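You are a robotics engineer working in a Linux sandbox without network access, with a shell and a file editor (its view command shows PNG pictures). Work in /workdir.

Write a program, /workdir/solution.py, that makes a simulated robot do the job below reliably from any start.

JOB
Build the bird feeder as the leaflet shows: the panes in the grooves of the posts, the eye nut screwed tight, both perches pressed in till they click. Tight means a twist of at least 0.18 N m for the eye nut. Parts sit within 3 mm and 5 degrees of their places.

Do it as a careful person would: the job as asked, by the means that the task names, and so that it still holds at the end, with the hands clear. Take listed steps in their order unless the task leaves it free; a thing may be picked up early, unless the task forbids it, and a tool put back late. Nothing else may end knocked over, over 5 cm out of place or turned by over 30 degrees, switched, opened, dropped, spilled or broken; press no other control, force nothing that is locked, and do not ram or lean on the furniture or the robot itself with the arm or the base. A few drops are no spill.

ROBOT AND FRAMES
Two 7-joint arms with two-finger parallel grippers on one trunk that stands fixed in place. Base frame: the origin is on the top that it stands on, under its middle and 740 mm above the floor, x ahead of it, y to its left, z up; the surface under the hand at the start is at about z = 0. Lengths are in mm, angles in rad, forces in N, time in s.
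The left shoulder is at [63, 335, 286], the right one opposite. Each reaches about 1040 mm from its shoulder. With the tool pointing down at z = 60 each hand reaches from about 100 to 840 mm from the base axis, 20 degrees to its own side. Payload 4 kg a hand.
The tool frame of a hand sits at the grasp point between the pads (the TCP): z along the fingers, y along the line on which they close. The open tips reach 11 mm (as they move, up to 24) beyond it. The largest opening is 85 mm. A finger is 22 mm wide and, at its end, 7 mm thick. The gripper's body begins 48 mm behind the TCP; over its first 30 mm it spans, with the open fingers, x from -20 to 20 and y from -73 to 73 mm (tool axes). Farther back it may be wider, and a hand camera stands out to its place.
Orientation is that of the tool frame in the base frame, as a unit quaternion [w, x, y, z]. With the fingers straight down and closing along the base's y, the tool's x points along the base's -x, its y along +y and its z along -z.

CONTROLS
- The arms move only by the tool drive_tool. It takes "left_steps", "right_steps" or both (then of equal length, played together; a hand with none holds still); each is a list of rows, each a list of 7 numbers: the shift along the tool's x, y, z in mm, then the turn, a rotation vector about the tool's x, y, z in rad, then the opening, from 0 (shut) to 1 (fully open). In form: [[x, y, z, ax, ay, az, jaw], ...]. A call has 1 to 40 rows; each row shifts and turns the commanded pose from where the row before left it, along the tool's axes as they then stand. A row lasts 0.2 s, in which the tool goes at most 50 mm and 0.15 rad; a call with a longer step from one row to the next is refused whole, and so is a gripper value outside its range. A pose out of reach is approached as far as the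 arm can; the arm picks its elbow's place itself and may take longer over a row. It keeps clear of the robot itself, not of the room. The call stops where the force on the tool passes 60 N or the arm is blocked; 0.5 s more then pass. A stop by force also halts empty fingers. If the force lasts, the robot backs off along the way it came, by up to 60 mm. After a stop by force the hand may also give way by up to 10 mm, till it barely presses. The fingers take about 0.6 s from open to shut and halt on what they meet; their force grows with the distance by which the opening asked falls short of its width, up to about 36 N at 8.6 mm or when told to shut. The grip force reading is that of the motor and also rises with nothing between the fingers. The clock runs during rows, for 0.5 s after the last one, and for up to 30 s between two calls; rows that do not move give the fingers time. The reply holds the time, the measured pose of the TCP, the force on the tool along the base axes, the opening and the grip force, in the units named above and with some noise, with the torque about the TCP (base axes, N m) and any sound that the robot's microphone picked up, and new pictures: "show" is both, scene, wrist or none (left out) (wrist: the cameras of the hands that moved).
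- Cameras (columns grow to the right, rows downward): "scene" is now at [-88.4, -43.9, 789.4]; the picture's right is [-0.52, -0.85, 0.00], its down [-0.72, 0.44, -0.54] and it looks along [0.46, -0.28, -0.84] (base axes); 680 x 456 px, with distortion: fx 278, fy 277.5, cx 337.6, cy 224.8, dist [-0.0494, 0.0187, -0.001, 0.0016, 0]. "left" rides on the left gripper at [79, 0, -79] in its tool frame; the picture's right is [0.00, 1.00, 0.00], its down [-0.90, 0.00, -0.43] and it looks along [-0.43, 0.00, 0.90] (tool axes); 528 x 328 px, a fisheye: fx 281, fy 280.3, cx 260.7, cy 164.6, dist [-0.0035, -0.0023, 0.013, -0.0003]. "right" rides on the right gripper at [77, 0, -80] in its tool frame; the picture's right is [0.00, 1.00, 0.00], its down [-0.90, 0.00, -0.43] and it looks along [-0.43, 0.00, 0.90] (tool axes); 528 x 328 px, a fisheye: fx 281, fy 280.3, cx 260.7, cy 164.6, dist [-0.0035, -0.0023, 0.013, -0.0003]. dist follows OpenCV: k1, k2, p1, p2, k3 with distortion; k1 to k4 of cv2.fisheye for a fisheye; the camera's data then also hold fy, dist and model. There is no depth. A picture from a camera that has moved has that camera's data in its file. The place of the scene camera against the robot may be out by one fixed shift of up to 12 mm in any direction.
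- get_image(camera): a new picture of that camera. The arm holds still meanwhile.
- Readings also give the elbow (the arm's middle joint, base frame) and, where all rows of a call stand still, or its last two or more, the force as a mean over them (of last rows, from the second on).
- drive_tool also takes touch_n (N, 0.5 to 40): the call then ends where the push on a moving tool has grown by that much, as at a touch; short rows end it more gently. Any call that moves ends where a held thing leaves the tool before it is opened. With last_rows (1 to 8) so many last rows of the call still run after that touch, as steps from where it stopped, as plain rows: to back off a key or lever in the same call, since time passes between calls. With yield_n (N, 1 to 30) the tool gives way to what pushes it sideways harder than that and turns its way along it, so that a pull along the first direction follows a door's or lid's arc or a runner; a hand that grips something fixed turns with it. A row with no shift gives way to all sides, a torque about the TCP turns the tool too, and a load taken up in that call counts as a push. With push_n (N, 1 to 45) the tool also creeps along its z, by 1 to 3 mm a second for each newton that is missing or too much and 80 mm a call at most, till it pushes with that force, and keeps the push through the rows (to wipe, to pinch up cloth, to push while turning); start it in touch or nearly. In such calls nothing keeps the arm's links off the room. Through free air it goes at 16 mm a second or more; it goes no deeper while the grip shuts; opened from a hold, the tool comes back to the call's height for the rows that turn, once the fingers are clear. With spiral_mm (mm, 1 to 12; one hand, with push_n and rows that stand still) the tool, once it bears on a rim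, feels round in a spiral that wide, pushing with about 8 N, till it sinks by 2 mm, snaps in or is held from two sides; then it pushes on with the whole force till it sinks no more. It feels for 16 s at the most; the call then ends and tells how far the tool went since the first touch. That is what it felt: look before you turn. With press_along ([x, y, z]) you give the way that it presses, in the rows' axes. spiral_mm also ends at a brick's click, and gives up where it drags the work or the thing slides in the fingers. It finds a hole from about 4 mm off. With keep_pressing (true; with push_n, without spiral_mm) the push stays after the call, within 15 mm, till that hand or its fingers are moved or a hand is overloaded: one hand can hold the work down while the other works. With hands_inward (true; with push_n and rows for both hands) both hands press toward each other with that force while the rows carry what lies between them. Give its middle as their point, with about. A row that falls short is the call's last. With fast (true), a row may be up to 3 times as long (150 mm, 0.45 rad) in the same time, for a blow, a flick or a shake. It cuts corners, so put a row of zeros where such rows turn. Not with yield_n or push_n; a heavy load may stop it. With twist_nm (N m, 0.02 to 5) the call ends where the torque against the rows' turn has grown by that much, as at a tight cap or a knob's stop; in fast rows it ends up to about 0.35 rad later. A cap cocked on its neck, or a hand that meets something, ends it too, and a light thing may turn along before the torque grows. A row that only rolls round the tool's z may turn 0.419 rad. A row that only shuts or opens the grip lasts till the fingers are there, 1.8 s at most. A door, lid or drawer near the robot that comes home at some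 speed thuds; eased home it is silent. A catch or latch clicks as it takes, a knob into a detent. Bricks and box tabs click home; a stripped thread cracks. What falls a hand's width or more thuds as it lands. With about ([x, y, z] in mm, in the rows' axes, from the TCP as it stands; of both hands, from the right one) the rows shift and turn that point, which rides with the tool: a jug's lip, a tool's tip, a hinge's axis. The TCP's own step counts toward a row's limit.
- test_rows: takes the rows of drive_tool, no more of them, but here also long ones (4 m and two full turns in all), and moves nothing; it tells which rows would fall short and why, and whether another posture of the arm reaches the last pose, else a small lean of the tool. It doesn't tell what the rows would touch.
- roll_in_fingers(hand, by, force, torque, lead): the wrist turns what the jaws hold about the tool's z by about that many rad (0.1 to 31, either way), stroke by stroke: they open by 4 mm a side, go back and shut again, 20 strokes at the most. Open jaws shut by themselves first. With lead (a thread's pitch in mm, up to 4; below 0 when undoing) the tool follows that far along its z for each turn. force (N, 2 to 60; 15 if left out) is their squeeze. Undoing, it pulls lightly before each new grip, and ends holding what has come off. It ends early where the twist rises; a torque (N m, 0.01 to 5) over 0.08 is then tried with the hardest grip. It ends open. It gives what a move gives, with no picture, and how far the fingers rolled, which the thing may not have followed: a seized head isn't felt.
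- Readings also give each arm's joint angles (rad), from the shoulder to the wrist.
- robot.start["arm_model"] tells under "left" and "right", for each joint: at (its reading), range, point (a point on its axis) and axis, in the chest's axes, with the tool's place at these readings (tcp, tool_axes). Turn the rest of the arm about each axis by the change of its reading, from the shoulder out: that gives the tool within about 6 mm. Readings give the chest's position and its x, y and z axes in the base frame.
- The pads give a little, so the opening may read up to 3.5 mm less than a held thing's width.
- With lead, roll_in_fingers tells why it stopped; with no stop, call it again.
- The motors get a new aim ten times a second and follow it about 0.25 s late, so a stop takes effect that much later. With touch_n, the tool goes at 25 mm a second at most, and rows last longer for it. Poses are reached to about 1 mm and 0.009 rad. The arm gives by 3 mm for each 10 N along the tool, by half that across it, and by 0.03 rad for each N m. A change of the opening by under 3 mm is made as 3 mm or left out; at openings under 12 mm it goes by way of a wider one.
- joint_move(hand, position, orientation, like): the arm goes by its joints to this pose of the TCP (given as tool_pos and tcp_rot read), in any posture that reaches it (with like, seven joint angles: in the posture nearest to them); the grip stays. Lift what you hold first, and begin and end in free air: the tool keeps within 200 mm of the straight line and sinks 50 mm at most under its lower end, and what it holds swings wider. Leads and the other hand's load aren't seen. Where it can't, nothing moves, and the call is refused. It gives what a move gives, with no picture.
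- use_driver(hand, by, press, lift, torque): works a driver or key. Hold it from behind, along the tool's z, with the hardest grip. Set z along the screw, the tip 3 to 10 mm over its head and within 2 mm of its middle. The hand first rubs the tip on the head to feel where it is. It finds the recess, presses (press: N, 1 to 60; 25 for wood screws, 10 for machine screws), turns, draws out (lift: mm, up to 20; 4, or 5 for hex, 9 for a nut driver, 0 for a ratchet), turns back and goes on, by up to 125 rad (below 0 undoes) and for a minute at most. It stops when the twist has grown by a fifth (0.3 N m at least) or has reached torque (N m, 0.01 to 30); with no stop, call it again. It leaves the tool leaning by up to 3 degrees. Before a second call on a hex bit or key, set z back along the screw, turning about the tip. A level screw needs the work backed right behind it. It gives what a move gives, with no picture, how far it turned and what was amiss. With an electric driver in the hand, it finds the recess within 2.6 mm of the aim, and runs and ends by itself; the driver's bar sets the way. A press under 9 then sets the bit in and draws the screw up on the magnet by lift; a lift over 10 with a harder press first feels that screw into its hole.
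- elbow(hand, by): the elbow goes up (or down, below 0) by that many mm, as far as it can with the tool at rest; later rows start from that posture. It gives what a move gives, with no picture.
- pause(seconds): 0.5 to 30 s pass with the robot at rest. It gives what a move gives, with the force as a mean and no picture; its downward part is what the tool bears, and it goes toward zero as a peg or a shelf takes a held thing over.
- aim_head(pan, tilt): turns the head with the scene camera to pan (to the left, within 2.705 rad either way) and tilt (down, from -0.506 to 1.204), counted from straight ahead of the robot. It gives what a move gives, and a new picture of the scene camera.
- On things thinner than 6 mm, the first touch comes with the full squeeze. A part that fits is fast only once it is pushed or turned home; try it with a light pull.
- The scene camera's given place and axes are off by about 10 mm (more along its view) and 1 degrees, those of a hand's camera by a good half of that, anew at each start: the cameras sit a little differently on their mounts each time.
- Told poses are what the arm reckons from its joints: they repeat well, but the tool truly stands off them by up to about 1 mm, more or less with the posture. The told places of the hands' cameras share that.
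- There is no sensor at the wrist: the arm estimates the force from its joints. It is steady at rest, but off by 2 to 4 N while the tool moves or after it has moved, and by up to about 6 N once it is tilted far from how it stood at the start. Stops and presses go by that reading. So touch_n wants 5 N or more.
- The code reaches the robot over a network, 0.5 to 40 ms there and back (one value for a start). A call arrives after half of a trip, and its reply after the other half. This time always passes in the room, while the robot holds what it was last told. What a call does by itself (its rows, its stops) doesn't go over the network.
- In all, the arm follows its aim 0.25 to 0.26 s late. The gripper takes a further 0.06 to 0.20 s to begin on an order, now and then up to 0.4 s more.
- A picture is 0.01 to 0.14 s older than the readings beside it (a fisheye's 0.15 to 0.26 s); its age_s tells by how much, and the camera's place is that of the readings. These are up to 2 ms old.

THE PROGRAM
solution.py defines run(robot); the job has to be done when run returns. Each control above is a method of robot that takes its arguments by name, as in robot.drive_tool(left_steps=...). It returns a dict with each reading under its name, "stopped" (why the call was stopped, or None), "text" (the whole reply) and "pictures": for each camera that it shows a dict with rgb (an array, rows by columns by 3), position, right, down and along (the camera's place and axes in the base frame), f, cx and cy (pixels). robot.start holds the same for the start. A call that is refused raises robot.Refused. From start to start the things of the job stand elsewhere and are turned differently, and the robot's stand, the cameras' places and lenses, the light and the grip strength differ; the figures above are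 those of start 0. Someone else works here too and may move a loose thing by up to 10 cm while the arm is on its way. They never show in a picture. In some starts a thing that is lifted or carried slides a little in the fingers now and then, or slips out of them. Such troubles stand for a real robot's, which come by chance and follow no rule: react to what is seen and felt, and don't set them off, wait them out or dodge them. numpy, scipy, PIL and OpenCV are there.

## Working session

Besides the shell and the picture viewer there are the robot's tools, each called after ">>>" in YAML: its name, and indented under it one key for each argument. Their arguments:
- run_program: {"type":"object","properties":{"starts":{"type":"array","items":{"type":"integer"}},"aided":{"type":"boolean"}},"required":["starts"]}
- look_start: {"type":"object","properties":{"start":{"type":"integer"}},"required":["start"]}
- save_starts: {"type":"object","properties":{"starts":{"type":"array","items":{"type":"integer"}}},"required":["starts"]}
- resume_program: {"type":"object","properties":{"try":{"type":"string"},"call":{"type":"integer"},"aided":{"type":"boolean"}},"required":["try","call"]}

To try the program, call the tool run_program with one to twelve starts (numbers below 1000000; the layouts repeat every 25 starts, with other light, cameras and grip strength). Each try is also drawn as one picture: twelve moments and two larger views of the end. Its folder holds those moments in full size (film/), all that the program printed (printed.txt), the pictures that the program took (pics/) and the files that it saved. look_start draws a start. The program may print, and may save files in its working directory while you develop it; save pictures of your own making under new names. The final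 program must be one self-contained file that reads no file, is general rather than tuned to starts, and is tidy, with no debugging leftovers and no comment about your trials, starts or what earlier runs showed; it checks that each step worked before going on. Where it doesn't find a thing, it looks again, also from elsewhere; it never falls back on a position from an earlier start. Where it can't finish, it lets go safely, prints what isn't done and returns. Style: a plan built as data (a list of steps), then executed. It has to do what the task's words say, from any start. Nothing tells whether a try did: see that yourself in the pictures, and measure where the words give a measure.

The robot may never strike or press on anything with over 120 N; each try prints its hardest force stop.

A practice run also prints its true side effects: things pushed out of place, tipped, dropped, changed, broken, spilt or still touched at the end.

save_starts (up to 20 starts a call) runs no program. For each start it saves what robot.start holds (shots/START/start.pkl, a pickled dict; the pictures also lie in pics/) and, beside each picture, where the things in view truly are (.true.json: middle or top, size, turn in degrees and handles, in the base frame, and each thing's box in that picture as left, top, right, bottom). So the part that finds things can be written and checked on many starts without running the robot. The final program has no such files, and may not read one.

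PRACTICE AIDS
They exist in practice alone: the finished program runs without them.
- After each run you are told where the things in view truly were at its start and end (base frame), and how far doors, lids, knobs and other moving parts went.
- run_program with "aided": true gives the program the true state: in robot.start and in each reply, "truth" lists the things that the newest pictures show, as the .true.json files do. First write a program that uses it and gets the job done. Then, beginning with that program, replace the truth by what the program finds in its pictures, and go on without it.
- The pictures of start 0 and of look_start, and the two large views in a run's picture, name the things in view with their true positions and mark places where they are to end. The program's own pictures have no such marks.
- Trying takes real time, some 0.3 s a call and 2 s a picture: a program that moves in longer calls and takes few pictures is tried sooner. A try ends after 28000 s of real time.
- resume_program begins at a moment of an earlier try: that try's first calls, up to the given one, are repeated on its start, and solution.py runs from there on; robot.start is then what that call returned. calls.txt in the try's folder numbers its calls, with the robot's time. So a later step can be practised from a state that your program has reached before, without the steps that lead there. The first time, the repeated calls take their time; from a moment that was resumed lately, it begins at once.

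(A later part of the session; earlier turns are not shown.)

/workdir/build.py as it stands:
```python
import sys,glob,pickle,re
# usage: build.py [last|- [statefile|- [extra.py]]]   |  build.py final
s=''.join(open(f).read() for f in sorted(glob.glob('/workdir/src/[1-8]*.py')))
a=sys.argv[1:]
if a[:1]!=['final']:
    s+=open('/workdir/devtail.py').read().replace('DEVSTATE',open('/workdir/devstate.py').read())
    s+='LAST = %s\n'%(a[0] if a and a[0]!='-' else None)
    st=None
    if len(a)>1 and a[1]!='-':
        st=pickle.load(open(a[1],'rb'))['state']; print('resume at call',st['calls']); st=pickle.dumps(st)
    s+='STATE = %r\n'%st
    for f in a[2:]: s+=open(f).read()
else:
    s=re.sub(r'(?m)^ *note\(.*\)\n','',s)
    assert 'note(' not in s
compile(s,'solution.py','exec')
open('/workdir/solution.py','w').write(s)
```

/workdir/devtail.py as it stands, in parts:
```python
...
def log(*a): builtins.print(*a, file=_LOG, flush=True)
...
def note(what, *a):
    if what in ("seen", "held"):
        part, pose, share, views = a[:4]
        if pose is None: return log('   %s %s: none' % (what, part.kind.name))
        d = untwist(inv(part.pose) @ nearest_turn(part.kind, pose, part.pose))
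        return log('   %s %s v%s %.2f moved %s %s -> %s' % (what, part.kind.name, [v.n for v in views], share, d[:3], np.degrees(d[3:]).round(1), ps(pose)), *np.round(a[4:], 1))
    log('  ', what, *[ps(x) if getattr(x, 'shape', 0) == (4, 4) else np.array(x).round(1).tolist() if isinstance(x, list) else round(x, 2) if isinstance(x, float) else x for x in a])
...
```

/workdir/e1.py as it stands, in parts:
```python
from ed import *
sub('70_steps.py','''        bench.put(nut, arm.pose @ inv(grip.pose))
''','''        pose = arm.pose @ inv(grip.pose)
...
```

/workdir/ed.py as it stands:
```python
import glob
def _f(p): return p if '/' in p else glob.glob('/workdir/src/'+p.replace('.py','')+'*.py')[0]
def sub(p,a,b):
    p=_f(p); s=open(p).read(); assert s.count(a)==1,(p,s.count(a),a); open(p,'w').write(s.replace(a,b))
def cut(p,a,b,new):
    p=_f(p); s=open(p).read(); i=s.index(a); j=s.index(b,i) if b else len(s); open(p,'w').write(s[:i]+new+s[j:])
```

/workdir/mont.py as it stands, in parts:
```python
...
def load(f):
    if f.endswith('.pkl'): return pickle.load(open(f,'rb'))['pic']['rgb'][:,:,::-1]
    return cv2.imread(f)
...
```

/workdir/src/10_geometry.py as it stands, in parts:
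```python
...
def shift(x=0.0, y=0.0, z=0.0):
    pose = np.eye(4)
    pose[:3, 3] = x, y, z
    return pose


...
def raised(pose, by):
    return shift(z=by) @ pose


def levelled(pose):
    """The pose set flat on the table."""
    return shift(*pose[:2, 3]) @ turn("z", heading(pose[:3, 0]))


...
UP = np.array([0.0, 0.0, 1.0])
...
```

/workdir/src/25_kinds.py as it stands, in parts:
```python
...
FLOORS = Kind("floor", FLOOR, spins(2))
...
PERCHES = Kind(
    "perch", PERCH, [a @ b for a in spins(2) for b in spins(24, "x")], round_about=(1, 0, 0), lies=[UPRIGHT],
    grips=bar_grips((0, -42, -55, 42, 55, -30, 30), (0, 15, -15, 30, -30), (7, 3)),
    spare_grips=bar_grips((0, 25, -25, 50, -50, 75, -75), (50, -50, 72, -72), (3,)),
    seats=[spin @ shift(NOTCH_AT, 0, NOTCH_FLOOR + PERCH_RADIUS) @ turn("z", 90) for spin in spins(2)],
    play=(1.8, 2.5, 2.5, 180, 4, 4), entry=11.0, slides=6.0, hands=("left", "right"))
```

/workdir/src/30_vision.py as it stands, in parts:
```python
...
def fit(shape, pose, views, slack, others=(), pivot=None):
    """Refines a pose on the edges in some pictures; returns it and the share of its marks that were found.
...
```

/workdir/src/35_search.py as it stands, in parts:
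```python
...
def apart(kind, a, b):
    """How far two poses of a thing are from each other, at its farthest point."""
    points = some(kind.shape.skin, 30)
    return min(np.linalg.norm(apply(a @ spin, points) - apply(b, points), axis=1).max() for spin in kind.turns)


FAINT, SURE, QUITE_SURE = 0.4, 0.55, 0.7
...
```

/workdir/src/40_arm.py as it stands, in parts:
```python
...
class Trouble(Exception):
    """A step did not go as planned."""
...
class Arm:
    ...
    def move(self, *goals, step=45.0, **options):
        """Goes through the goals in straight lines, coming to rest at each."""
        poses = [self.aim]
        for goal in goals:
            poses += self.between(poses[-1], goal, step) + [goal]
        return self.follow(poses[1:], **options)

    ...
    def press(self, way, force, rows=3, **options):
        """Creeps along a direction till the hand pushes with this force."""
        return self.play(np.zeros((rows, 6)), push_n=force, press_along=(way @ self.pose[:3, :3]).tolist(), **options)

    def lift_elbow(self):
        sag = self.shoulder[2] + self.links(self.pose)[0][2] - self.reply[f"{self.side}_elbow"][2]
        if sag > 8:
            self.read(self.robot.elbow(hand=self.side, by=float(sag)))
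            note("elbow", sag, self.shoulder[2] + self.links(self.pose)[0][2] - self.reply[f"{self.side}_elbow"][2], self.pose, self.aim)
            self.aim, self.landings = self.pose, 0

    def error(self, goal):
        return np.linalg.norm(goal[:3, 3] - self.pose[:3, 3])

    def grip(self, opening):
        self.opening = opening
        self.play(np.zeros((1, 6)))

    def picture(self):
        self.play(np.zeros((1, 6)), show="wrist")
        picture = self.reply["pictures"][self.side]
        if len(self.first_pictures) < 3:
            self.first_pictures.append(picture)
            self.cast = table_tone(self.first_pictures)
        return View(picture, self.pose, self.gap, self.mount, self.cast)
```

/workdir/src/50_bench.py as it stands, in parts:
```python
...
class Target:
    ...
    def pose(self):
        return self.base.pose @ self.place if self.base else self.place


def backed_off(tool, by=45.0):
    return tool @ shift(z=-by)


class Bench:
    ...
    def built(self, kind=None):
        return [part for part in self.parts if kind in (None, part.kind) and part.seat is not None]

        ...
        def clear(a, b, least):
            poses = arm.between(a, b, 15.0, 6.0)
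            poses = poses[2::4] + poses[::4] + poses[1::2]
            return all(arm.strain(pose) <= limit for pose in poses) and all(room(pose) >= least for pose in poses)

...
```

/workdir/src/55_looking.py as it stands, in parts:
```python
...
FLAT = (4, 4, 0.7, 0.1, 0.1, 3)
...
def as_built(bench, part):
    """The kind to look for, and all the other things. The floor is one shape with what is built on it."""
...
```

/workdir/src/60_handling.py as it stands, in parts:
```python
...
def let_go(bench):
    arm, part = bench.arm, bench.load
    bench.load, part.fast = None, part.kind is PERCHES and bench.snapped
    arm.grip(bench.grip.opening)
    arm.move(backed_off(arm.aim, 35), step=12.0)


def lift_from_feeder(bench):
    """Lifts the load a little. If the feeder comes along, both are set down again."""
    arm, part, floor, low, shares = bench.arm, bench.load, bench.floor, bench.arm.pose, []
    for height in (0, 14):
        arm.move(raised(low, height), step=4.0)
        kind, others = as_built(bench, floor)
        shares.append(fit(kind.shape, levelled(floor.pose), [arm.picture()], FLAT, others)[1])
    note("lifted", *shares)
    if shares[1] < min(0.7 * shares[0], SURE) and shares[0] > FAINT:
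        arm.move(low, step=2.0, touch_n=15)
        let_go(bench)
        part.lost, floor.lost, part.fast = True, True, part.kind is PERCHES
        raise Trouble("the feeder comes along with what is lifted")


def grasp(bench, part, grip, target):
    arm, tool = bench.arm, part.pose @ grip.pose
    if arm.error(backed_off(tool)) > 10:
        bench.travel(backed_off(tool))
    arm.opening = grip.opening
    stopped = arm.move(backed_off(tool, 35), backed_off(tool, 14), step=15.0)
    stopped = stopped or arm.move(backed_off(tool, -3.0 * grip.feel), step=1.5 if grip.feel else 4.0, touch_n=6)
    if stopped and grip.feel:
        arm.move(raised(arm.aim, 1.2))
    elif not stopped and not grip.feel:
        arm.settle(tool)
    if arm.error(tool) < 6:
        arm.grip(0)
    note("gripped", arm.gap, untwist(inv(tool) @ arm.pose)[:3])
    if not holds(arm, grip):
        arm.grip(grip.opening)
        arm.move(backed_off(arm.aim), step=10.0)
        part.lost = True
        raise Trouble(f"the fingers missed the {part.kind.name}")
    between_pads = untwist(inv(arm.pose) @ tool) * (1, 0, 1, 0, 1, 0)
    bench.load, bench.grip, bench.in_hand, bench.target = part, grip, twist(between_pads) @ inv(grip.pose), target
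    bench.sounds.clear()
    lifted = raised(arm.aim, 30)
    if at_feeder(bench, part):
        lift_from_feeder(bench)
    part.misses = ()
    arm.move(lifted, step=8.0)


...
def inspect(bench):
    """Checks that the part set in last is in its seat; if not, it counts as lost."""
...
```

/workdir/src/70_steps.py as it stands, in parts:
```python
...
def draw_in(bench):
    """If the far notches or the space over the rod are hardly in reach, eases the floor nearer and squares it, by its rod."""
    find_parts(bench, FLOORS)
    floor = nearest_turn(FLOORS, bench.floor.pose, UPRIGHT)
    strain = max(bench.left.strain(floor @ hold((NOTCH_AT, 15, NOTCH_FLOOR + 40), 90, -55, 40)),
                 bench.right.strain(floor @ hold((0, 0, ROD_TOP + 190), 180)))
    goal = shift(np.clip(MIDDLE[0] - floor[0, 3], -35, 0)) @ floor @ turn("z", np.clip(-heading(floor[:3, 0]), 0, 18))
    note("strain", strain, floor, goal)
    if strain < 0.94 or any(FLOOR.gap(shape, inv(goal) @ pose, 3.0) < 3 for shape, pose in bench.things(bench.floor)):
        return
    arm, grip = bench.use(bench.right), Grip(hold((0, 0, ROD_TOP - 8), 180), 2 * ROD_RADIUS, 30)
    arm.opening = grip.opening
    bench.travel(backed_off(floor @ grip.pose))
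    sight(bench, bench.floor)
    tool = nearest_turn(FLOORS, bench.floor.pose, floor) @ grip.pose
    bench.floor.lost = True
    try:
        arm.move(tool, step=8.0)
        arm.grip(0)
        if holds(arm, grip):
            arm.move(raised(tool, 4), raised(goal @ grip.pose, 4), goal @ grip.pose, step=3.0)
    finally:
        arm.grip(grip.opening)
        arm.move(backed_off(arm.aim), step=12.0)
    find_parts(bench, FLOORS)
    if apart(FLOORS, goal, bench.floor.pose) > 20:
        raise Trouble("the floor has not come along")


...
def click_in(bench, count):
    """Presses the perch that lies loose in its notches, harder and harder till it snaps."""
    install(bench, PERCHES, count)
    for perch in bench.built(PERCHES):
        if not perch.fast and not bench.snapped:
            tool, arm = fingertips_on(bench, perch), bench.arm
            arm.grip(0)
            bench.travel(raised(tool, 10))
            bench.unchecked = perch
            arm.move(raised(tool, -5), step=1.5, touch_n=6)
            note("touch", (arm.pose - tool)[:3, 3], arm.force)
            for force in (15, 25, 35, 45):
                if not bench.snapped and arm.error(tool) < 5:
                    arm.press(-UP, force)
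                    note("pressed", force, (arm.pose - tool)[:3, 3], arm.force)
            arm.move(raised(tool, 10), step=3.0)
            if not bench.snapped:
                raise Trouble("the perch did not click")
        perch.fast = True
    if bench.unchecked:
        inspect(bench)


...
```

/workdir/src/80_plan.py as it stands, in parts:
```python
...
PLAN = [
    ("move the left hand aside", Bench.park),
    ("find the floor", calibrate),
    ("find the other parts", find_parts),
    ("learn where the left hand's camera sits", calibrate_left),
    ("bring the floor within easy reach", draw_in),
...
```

```bash
cd /workdir && sed 's/  */ /g' runs/037_start118/log.txt | cut -c1-260 | grep -v "^left_\|^right_\|^t:" | head -60
```

```text
STEP 18 lay perch 2 in its notches after call 482 t 0 cpu 1
 grip 3.0 left -1.33 26 [611.5 156.51 35.91] [-180. -55. -94.6] [ 709.97 -181.83 42.99] [-154.8 -52.2 -114.2] 6.0
 settle False [-1.53 -0.26 -1.32]
 settle True [-1.53 -0.16 -0.92]
 seen perch v[91] 0.98 moved [-1.05 0.19 0.26] [-0. -0. 0.2] -> [607.83 112.84 19.92] [-0. -0. 85.6]
 gripped 10.1 [0. 0.21 0.12]
 settle False [-0.49 -0.17 -1.63]
 seen floor v[92] 0.89 moved [-0.38 -1.38 0.1 ] [-0.1 0.1 0.5] -> [ 603.21 -218.96 0.1 ] [-0. -0. -3.3]
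 held perch v[92] 1.00 moved [ 1.21 -0.08 -1.73] [-0. -1.6 0. ] -> [ 711.8 -223.54 50.35] [-15.3 -1.7 86.7] 7.1 6.9 0.0
 seen floor v[93] 0.91 moved [-0.23 -0.6 -0.34] [ 0. 0. -0.2] -> [ 602.94 -219.55 -0.24] [ 0. -0. -3.5]
 held perch v[93] 1.00 moved [ 0.25 0.08 -0.02] [ 0. -0.2 0. ] -> [ 710.9 -225.57 53.07] [-15. -0.2 86.6] 8.3 7.2 0.0
 entered False 7.03 [-4.8 -1.5 -0.9] [0 0] [ 0.25 0.57 -4.18]
 lowered 7.03 [-4.8 -1.5 -0.9]
 <499> drive_tool {'push_n': 12, 'press_along': [-0.8055793948487122, 0.26106126531632906, 0.5318729682420605]} 3 [710.1, -183.2, 41.3] [-5.8, 2.5, 4.5] [-0.52, -0.34, 0.62] [0.297, 1.363, -0.26, 0.817, -1.028, 0.784, 2.18] None
 [499 t963] heard: snap
AIM [ 710.19 -184.02 39. ] [-153.5 -54. -115.3]
 <500> drive_tool {'push_n': 18, 'press_along': [-0.8089839101608985, 0.26232737672623263, 0.5260507394926053]} 3 [710.6, -183.7, 41.1] [-10.5, 7.2, 14.8] [-0.56, -0.33, 0.41] [0.291, 1.37, -0.269, 0.81, -1.03, 0.787, 2.192] None
AIM [ 710.75 -184.93 37.66] [-152.6 -54.3 -116.3]
SNAPPED True
 <501> drive_tool {} 2 [710.6, -183.5, 41.3] [-6.8, 3.4, 10.6] [-0.64, -0.3, 0.59] [0.29, 1.372, -0.274, 0.808, -1.026, 0.789, 2.194] None
AIM [ 710.6 -183.5 41.3] [-152.5 -54.4 -116.4]
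 <502> drive_tool {'show': 'wrist'} 1 [710.6, -183.3, 41.3] [-5.8, 3.9, 12.2] [-0.42, -0.2, 0.26] [0.288, 1.374, -0.274, 0.806, -1.026, 0.791, 2.194] None
AIM [ 710.6 -183.5 41.3] [-152.5 -54.4 -116.4]
 <503> drive_tool {} 5 [710.2, -182.5, 41.3] [-0.4, 1.2, -1.2] [-0.53, -0.23, 0.45] [0.291, 1.365, -0.271, 0.817, -1.021, 0.782, 2.183] None
AIM [ 710.2 -182.5 41.3] [-153.4 -53.9 -115.5]
 <504> drive_tool {'show': 'wrist'} 1 [710.1, -182.5, 41.4] [0.0, 1.1, -1.3] [-0.51, -0.22, 0.47] [0.291, 1.363, -0.271, 0.819, -1.019, 0.782, 2.182] None
AIM [ 710.2 -182.5 41.3] [-153.4 -53.9 -115.5]
 <505> drive_tool {} 5 [709.0, -184.9, 54.9] [-4.9, -1.7, -7.3] [-0.15, -0.27, 0.53] [0.297, 1.34, -0.265, 0.82, -1.011, 0.791, 2.157] None
AIM [ 709.8 -184.3 55. ] [-153. -54.1 -116. ]
 <506> drive_tool {'show': 'wrist'} 1 [709.2, -185.0, 54.3] [-3.9, -1.4, -6.9] [-0.15, -0.23, 0.52] [0.297, 1.342, -0.264, 0.819, -1.011, 0.791, 2.155] None
AIM [ 709.8 -184.3 55. ] [-153. -54.1 -116. ]
 <507> drive_tool {} 2 [709.5, -184.6, 53.8] [-5.3, -1.6, -6.9] [-0.1, -0.18, 0.59] [0.293, 1.346, -0.271, 0.82, -1.014, 0.789, 2.168] None
AIM [ 710.23 -184. 54.67] [-152.7 -54.3 -116.2]
 <508> drive_tool {'show': 'wrist'} 1 [710.1, -184.3, 54.1] [-5.1, -1.6, -7.0] [-0.12, -0.22, 0.57] [0.291, 1.346, -0.271, 0.82, -1.014, 0.789, 2.169] None
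AIM [ 710.23 -184. 54.67] [-152.7 -54.3 -116.2]
 <509> drive_tool {'touch_n': 15} 8 [710.7, -184.4, 41.7] [-2.0, -1.7, -6.7] [-0.37, -0.2, 0.59] [0.29, 1.372, -0.279, 0.806, -1.016, 0.785, 2.185] None
Traceback (most recent call last):
 File "solution.py", line 2357, in run
 if not carry_out(bench, *step):
 ~~~~~~~~~^^^^^^^^^^^^^^
 File "solution.py", line 2271, in carry_out
 action(bench, *arguments)
 ~~~~~~^^^^^^^^^^^^^^^^^^^
 File "solution.py", line 2144, in install
 place(bench)
 ~~~~~^^^^^^^
 File "solution.py", line 2034, in place
 if sight_in(bench) and lower(bench, np.multiply(way, part.kind.gropes)):
 ~~~~~^^^^^^^^^^^^^^^^^^^^^^^^^^^^^^^^^^^^^^^^^^^
 File "solution.py", line 2379, in lower
 raise ValueError
ValueError
```

```bash
cd /workdir && for f in runs/0[12]*/log.txt runs/03[0-5]*/log.txt; do grep -H -A1 "heard: snap" $f | grep "pressed\|spiral" | sed 's/  */ /g' | cut -c1-110; done
```

```text
runs/019_start3/log.txt- pressed 15 [ 0.22 0.75 -1.28] [-2.2 -0.2 13.9]
runs/020_start1/log.txt- pressed 15 [ 0.71 0.39 -1.09] [ 0.3 1.1 13.7]
runs/020_start2/log.txt- pressed 25 [ 0.99 0.02 -1.7 ] [-8.3 -0.4 25.4]
runs/020_start2/log.txt- pressed 15 [ 0.18 0.18 -1.56] [-2.5 -2.3 15.7]
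runs/023_start1/log.txt- pressed 15 [ 1.36 -0.21 -1.42] [-4.2 5.5 15.5]
runs/023_start1/log.txt- pressed 15 [ 2.26 0. -1.17] [-5.9 5.6 12.9]
runs/023_start7/log.txt- pressed 25 [ 1.84 0.17 -1.95] [-5.4 10.4 25.8]
runs/023_start7/log.txt- pressed 25 [ 0.99 -2.73 -1.32] [-6.3 5.1 22.5]
runs/033_start104/log.txt- pressed 25 [ 0.93 -0.83 -1.45] [-7.5 8. 23.8]
runs/033_start104/log.txt- pressed 25 [ 0.48 -2.34 -1.01] [-6.6 4.8 23.6]
runs/033_start112/log.txt- pressed 15 [ 1.26 0.03 -2.12] [-4.3 2.9 14.8]
runs/033_start112/log.txt- pressed 15 [ 0.69 -0.21 -1.17] [-5. 2.1 12.1]
runs/033_start114/log.txt- pressed 25 [ 0.33 -0.3 -1.11] [-3. 8. 24.5]
runs/033_start114/log.txt- pressed 15 [ 0.74 -0.26 -0.67] [-2. 1.6 14.2]
runs/033_start124/log.txt- pressed 15 [ 1.2 -0.7 -1.14] [ 2.8 3.6 14.3]
runs/033_start124/log.txt- pressed 25 [ 1.22 -0.78 -1.59] [-6.2 8.3 21.5]
runs/035_start115/log.txt- pressed 25 [ 1.75 -1.76 -1.81] [-4.2 2.4 22.8]
runs/035_start115/log.txt- pressed 25 [ 0.53 -2.55 -1.68] [-2.1 4.3 23.9]
runs/035_start116/log.txt- pressed 25 [ 2.15 -1.08 -1.35] [-6.6 7.7 24.1]
runs/035_start116/log.txt- pressed 25 [ 1.13 -1.56 -1.71] [-5.1 5.8 25.7]
runs/035_start118/log.txt- pressed 15 [ 2.45 0.23 -1.06] [-6.5 4.9 15.4]
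runs/035_start118/log.txt- spiral -1.0 [ 1.61 0.08 -1. ]
runs/035_start119/log.txt- pressed 25 [ 1.73 -1.29 -1.57] [-11.1 5.2 22. ]
```

```bash
cd /workdir && python3 - <<'E'
from ed import *
sub('40_arm','''    def lift_elbow(self):''','''    def lift(self, height):
        """Goes straight up. After a press, the first part of the way only takes the load off the arm."""
        goal = self.pose[2, 3] + height
        for _ in range(8):
            if goal - self.pose[2, 3] > 2.5:
                self.move(raised(self.aim, goal - self.pose[2, 3]), step=4.0)
                self.aim, self.landings = self.pose, 1

    def lift_elbow(self):''')
cut('60_handling','def lift_from_feeder','def grasp','''def lift_from_feeder(bench):
    """Lifts the load a little. If the feeder comes along, both are set down again."""
    arm, part, floor, low, seen = bench.arm, bench.load, bench.floor, bench.arm.pose, []
    for height in (0, 14):
        arm.lift(height)
        kind, others = as_built(bench, floor)
        seen.append(fit(kind.shape, levelled(floor.pose), [arm.picture()], FLAT, others))
    (before, plain), (after, still) = seen
    note("lifted", plain, still, apart(FLOORS, before, after))
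    if plain > FAINT and (still < min(0.7 * plain, SURE) or apart(FLOORS, before, after) > 8):
        arm.move(low, step=2.0, touch_n=15)
        let_go(bench)
        part.lost, floor.lost, part.fast = True, True, part.kind is PERCHES
        raise Trouble("the feeder comes along with what is lifted")


''')
sub('60_handling','''    bench.sounds.clear()
    lifted =''','''    lifted =''')
sub('60_handling','''    arm.opening = grip.opening
    stopped = arm.move(backed_off(tool, 35)''','''    arm.opening = grip.opening
    bench.sounds.clear()
    stopped = arm.move(backed_off(tool, 35)''')
sub('25_kinds','play=(1.8, 2.5, 2.5, 180, 4, 4)','play=(2.0, 3.5, 3.5, 180, 4, 4)')
sub('70_steps','''            for force in (15, 25, 35, 45):
                if not bench.snapped and arm.error(tool) < 5:
                    arm.press(-UP, force)
                    note("pressed", force, (arm.pose - tool)[:3, 3], arm.force)
            arm.move(raised(tool, 10), step=3.0)
''','''            at_rest = arm.force
            for force in (15, 25, 35, 45):
                if not bench.snapped and arm.error(tool) < 5:
                    drift = (arm.pose - tool)[:3, 3] - 0.3 * (arm.force - at_rest)
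                    arm.move(shift(*-drift[:2]) @ arm.aim)
                    arm.press(-UP, force)
                    note("pressed", force, (arm.pose - tool)[:3, 3], arm.force)
            arm.lift(12)
''')
E
grep -n "def apart" -A6 src/*.py
cat > x7.py <<'E'

_lower = lower; _once = []
def lower(bench, aside):
    ok = _lower(bench, aside)
    if ok and bench.load.kind is PERCHES and not _once:
        _once.append(1); lift_from_feeder(bench); log('FREE LIFT OK'); _lower(bench, aside)
        bench.arm.press(-UP, 12); bench.arm.press(-UP, 18); log('SNAPPED', bench.snapped); bench.sounds.clear(); lift_from_feeder(bench); log('NOT NOTICED'); _lower(bench, aside)
    return ok
def again(bench):
    for p in bench.built(PERCHES)[-1:]: pass
    p = max(bench.built(PERCHES), key=lambda p: p.pose[0, 3]); p.fast = False; bench.sounds.clear()
    try: click_in(bench, 2)
    except Trouble as t: log(t)
    p.fast = True; inspect(bench)
del PLAN[4]
PLAN.append(('again', again))
E
python3 build.py - runs/035_start118/s18.pkl x7.py
```

```text
src/35_search.py:106:def apart(kind, a, b):
src/35_search.py-107-    """How far two poses of a thing are from each other, at its farthest point."""
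src/35_search.py-108-    points = some(kind.shape.skin, 30)
src/35_search.py-109-    return min(np.linalg.norm(apply(a @ spin, points) - apply(b, points), axis=1).max() for spin in kind.turns)
src/35_search.py-110-
src/35_search.py-111-
src/35_search.py-112-FAINT, SURE, QUITE_SURE = 0.4, 0.55, 0.7
resume at call 482
```

>>> resume_program:
  try: "035_start118"
  call: 482
  aided: true

```text
start 118: the program ran to its end; ended at 1055 s after 65 calls; force stops 0; side effects: none; picture: runs/038_start118/film.png
truly, at the start (base frame, mm): bird feeder floor middle [522.0, -249.0, 101.0], turned 87.0 degrees; seed cone middle [631.0, -25.0, 28.0], turned 85.0 degrees; grooved post middle [632.0, -606.0, 76.0], turned 88.0 degrees; feeder pane middle [435.0, -439.0, 58.0], turned 88.0 degrees; grooved post middle [635.0, -541.0, 76.0], turned 88.0 degrees; feeder pane middle [431.0, -563.0, 58.0], turned 88.0 degrees; grooved post middle [637.0, -476.0, 76.0], turned 178.0 degrees; feeder pane middle [535.0, -442.0, 58.0], turned 88.0 degrees; grooved post middle [639.0, -411.0, 76.0], turned -2.0 degrees; feeder pane middle [531.0, -566.0, 58.0], turned 88.0 degrees; feeder roof middle [477.0, 118.0, 42.0], turned 85.0 degrees; eye nut middle [495.0, -24.0, 27.0], turned 85.0 degrees; round perch middle [607.0, 113.0, 21.0], turned 85.0 degrees; round perch middle [657.0, 109.0, 21.0], turned 85.0 degrees; leaflet middle [250.0, -214.0, 133.0], turned 90.0 degrees; cream parts board middle [531.0, -504.0, 13.0], turned 88.0 degrees
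truly, at the end (base frame, mm): bird feeder floor middle [603.0, -218.0, 101.0], turned 86.0 degrees; seed cone middle [604.0, -218.0, 38.0], turned 95.0 degrees; grooved post middle [646.0, -267.0, 67.0], turned 86.0 degrees; feeder pane middle [606.0, -173.0, 80.0], turned 176.0 degrees; grooved post middle [554.0, -261.0, 67.0], turned -4.0 degrees; feeder pane middle [600.0, -264.0, 80.0], turned 176.0 degrees; grooved post middle [653.0, -175.0, 67.0], turned 176.0 degrees; feeder pane middle [558.0, -215.0, 80.0], turned 86.0 degrees; grooved post middle [561.0, -169.0, 67.0], turned -94.0 degrees; feeder pane middle [649.0, -221.0, 80.0], turned -94.0 degrees; feeder roof middle [603.0, -218.0, 161.0], turned -4.0 degrees; eye nut middle [603.0, -218.0, 214.0], turned 29.0 degrees; round perch middle [711.0, -226.0, 27.0], turned 86.0 degrees; round perch middle [496.0, -211.0, 27.0], turned 86.0 degrees; scrap tray middle [280.0, 315.0, 23.0], turned 90.0 degrees; teal t-shirt middle [264.0, -746.0, 44.0], its own corners (two of the hem, then the upper outer ends) [[257.0, -748.0, 33.0], [251.0, -743.0, 7.0], [325.0, -756.0, 6.0], [181.0, -777.0, 6.0]], the middle of its top edge [262.0, -804.0, 7.0], 15% lying open
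lay perch 2 in its notches: the feeder comes along with what is lifted
END after call 545 cpu 11
```

```bash
cd /workdir && sed 's/  */ /g' runs/038_start118/log.txt | cut -c1-200 | head -70
```

```text
STEP 18 lay perch 2 in its notches after call 482 t 0 cpu 0
 grip 3.0 left -1.33 26 [611.5 156.51 35.91] [-180. -55. -94.6] [ 709.97 -181.83 42.99] [-154.8 -52.2 -114.2] 6.0
 settle False [-1.83 -0.26 -1.82]
 settle True [-1.73 0.04 -0.42]
 seen perch v[91] 0.90 moved [-1.26 0.55 0.16] [-0. 0.1 0.2] -> [607.45 112.66 19.83] [-0. 0.1 85.6]
 gripped 10.1 [-0.07 -0.17 0.07]
 seen floor v[92] 0.81 moved [-0.46 -1.44 0.02] [-0.1 0.1 0.4] -> [ 603.13 -219.01 0.03] [-0. -0. -3.3]
 held perch v[92] 0.98 moved [ 0.01 -0.02 0.41] [-0. 0.2 0. ] -> [ 711.14 -224.66 52.75] [-14.9 0. 86.2] 7.8 6.7 0.0
 entered False 7.77 [-2. -0.9 0.5] [0 0] [-0.33 0.5 -3.25]
 lowered 7.77 [-2. -0.9 0.5]
 lifted 0.83 0.74 1.65
FREE LIFT OK
 entered False 6.67 [-3.1 0.2 -1.7] [0 0] [ 0.48 0.7 -4.36]
 lowered 6.67 [-3.1 0.2 -1.7]
 [501 t964] heard: snap
SNAPPED True
 lifted 0.97 0.08 8.11
!! lay perch 2 in its notches: the feeder comes along with what is lifted
 seen floor v[97, 98, 99] 0.88 moved [ 0.21 1.08 -0.07] [-0.1 -0.1 -0.3] -> [ 603.4 -217.94 -0.04] [-0.1 -0.1 -3.6]
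 seen perch v[97, 98, 99] 0.87 moved [ -0.19 2.36 -14.13] [0. 0.3 0. ] -> [ 711.8 -225.33 26.58] [-0.1 0.1 86.5]
 elbow 8.79 1.57 [ 686.4 -194.7 220.8] [-180. -3.5 129.4] [ 686.78 -194.75 220.16] [180. -3.5 129.2]
 seen perch v[100, 101, 102] 0.97 moved [-0.33 0.16 0.56] [ 0. -0.1 -0.1] -> [ 711.47 -225.65 27.08] [-15.2 -0. 86.4]
STEP 19 press perch 2 in after call 525 t 1012.2 cpu 8
STEP 20 again after call 525 t 1012.2 cpu 8
 press left 2.19 [ 715.05 -161.75 55.18] [-179.8 -55.1 -93.8]
 settle False [-1. -0.2 1.1]
 [530 t1027] touch [716.8, -161.5, 54.7] f [-3.0, 0.0, 1.6] m [0.01, -0.15, 0.53] row 11 (left hand)
 touch [ 1.75 0.25 -0.48] [-3. 0. 1.6]
 pressed 15 [ 0.35 -0.95 -1.18] [-7.4 1.5 12.3]
 pressed 25 [ 0.35 -0.65 -1.48] [-10.1 2.9 22.5]
 pressed 35 [ 0.15 -0.25 -1.68] [-11. 2.9 32.3]
 [538 t1036] stops so far: 1 | stopped in row 3 (left hand): the arm was blocked; the commanded pose is now the measured one
 pressed 45 [-0.15 0.25 -1.28] [-3.7 -0.2 2.5]
 [539 t1037] stops so far: 1
the perch did not click
 [540 t1044] stops so far: 1
 settle False [ 0.1 -0.1 1.5]
 [541 t1044] stops so far: 1
 [542 t1048] stops so far: 1
 settle False [0.33 1.55 1.5 ]
 [543 t1049] stops so far: 1
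 settle True [0.33 1.45 1.6 ]
 [544 t1050] stops so far: 1
 [545 t1050] stops so far: 1
 seen floor v[103] 0.87 moved [ 0.31 -0.12 0.44] [-0.1 -0. -0. ] -> [ 603.71 -218.08 0.4 ] [-0.2 -0.1 -3.6]
 seen perch v[103] 0.99 moved [ 0.63 0.51 -0.77] [-0. -0. 0.] -> [ 711.51 -225.11 26.68] [-15.2 0.1 86.4]
 inspected 0.99 [-0.29 0.16 -0.97 -0. -0.13 -0.03]
!! END after call 545 cpu 11
 [546 t1054] stops so far: 1
 settle False [-0.6 0. 1.7]
 [547 t1055] stops so far: 1
```

```bash
cd /workdir && cp -r src old/src_ctx10a && python3 build.py && nproc
```

```text
2
```

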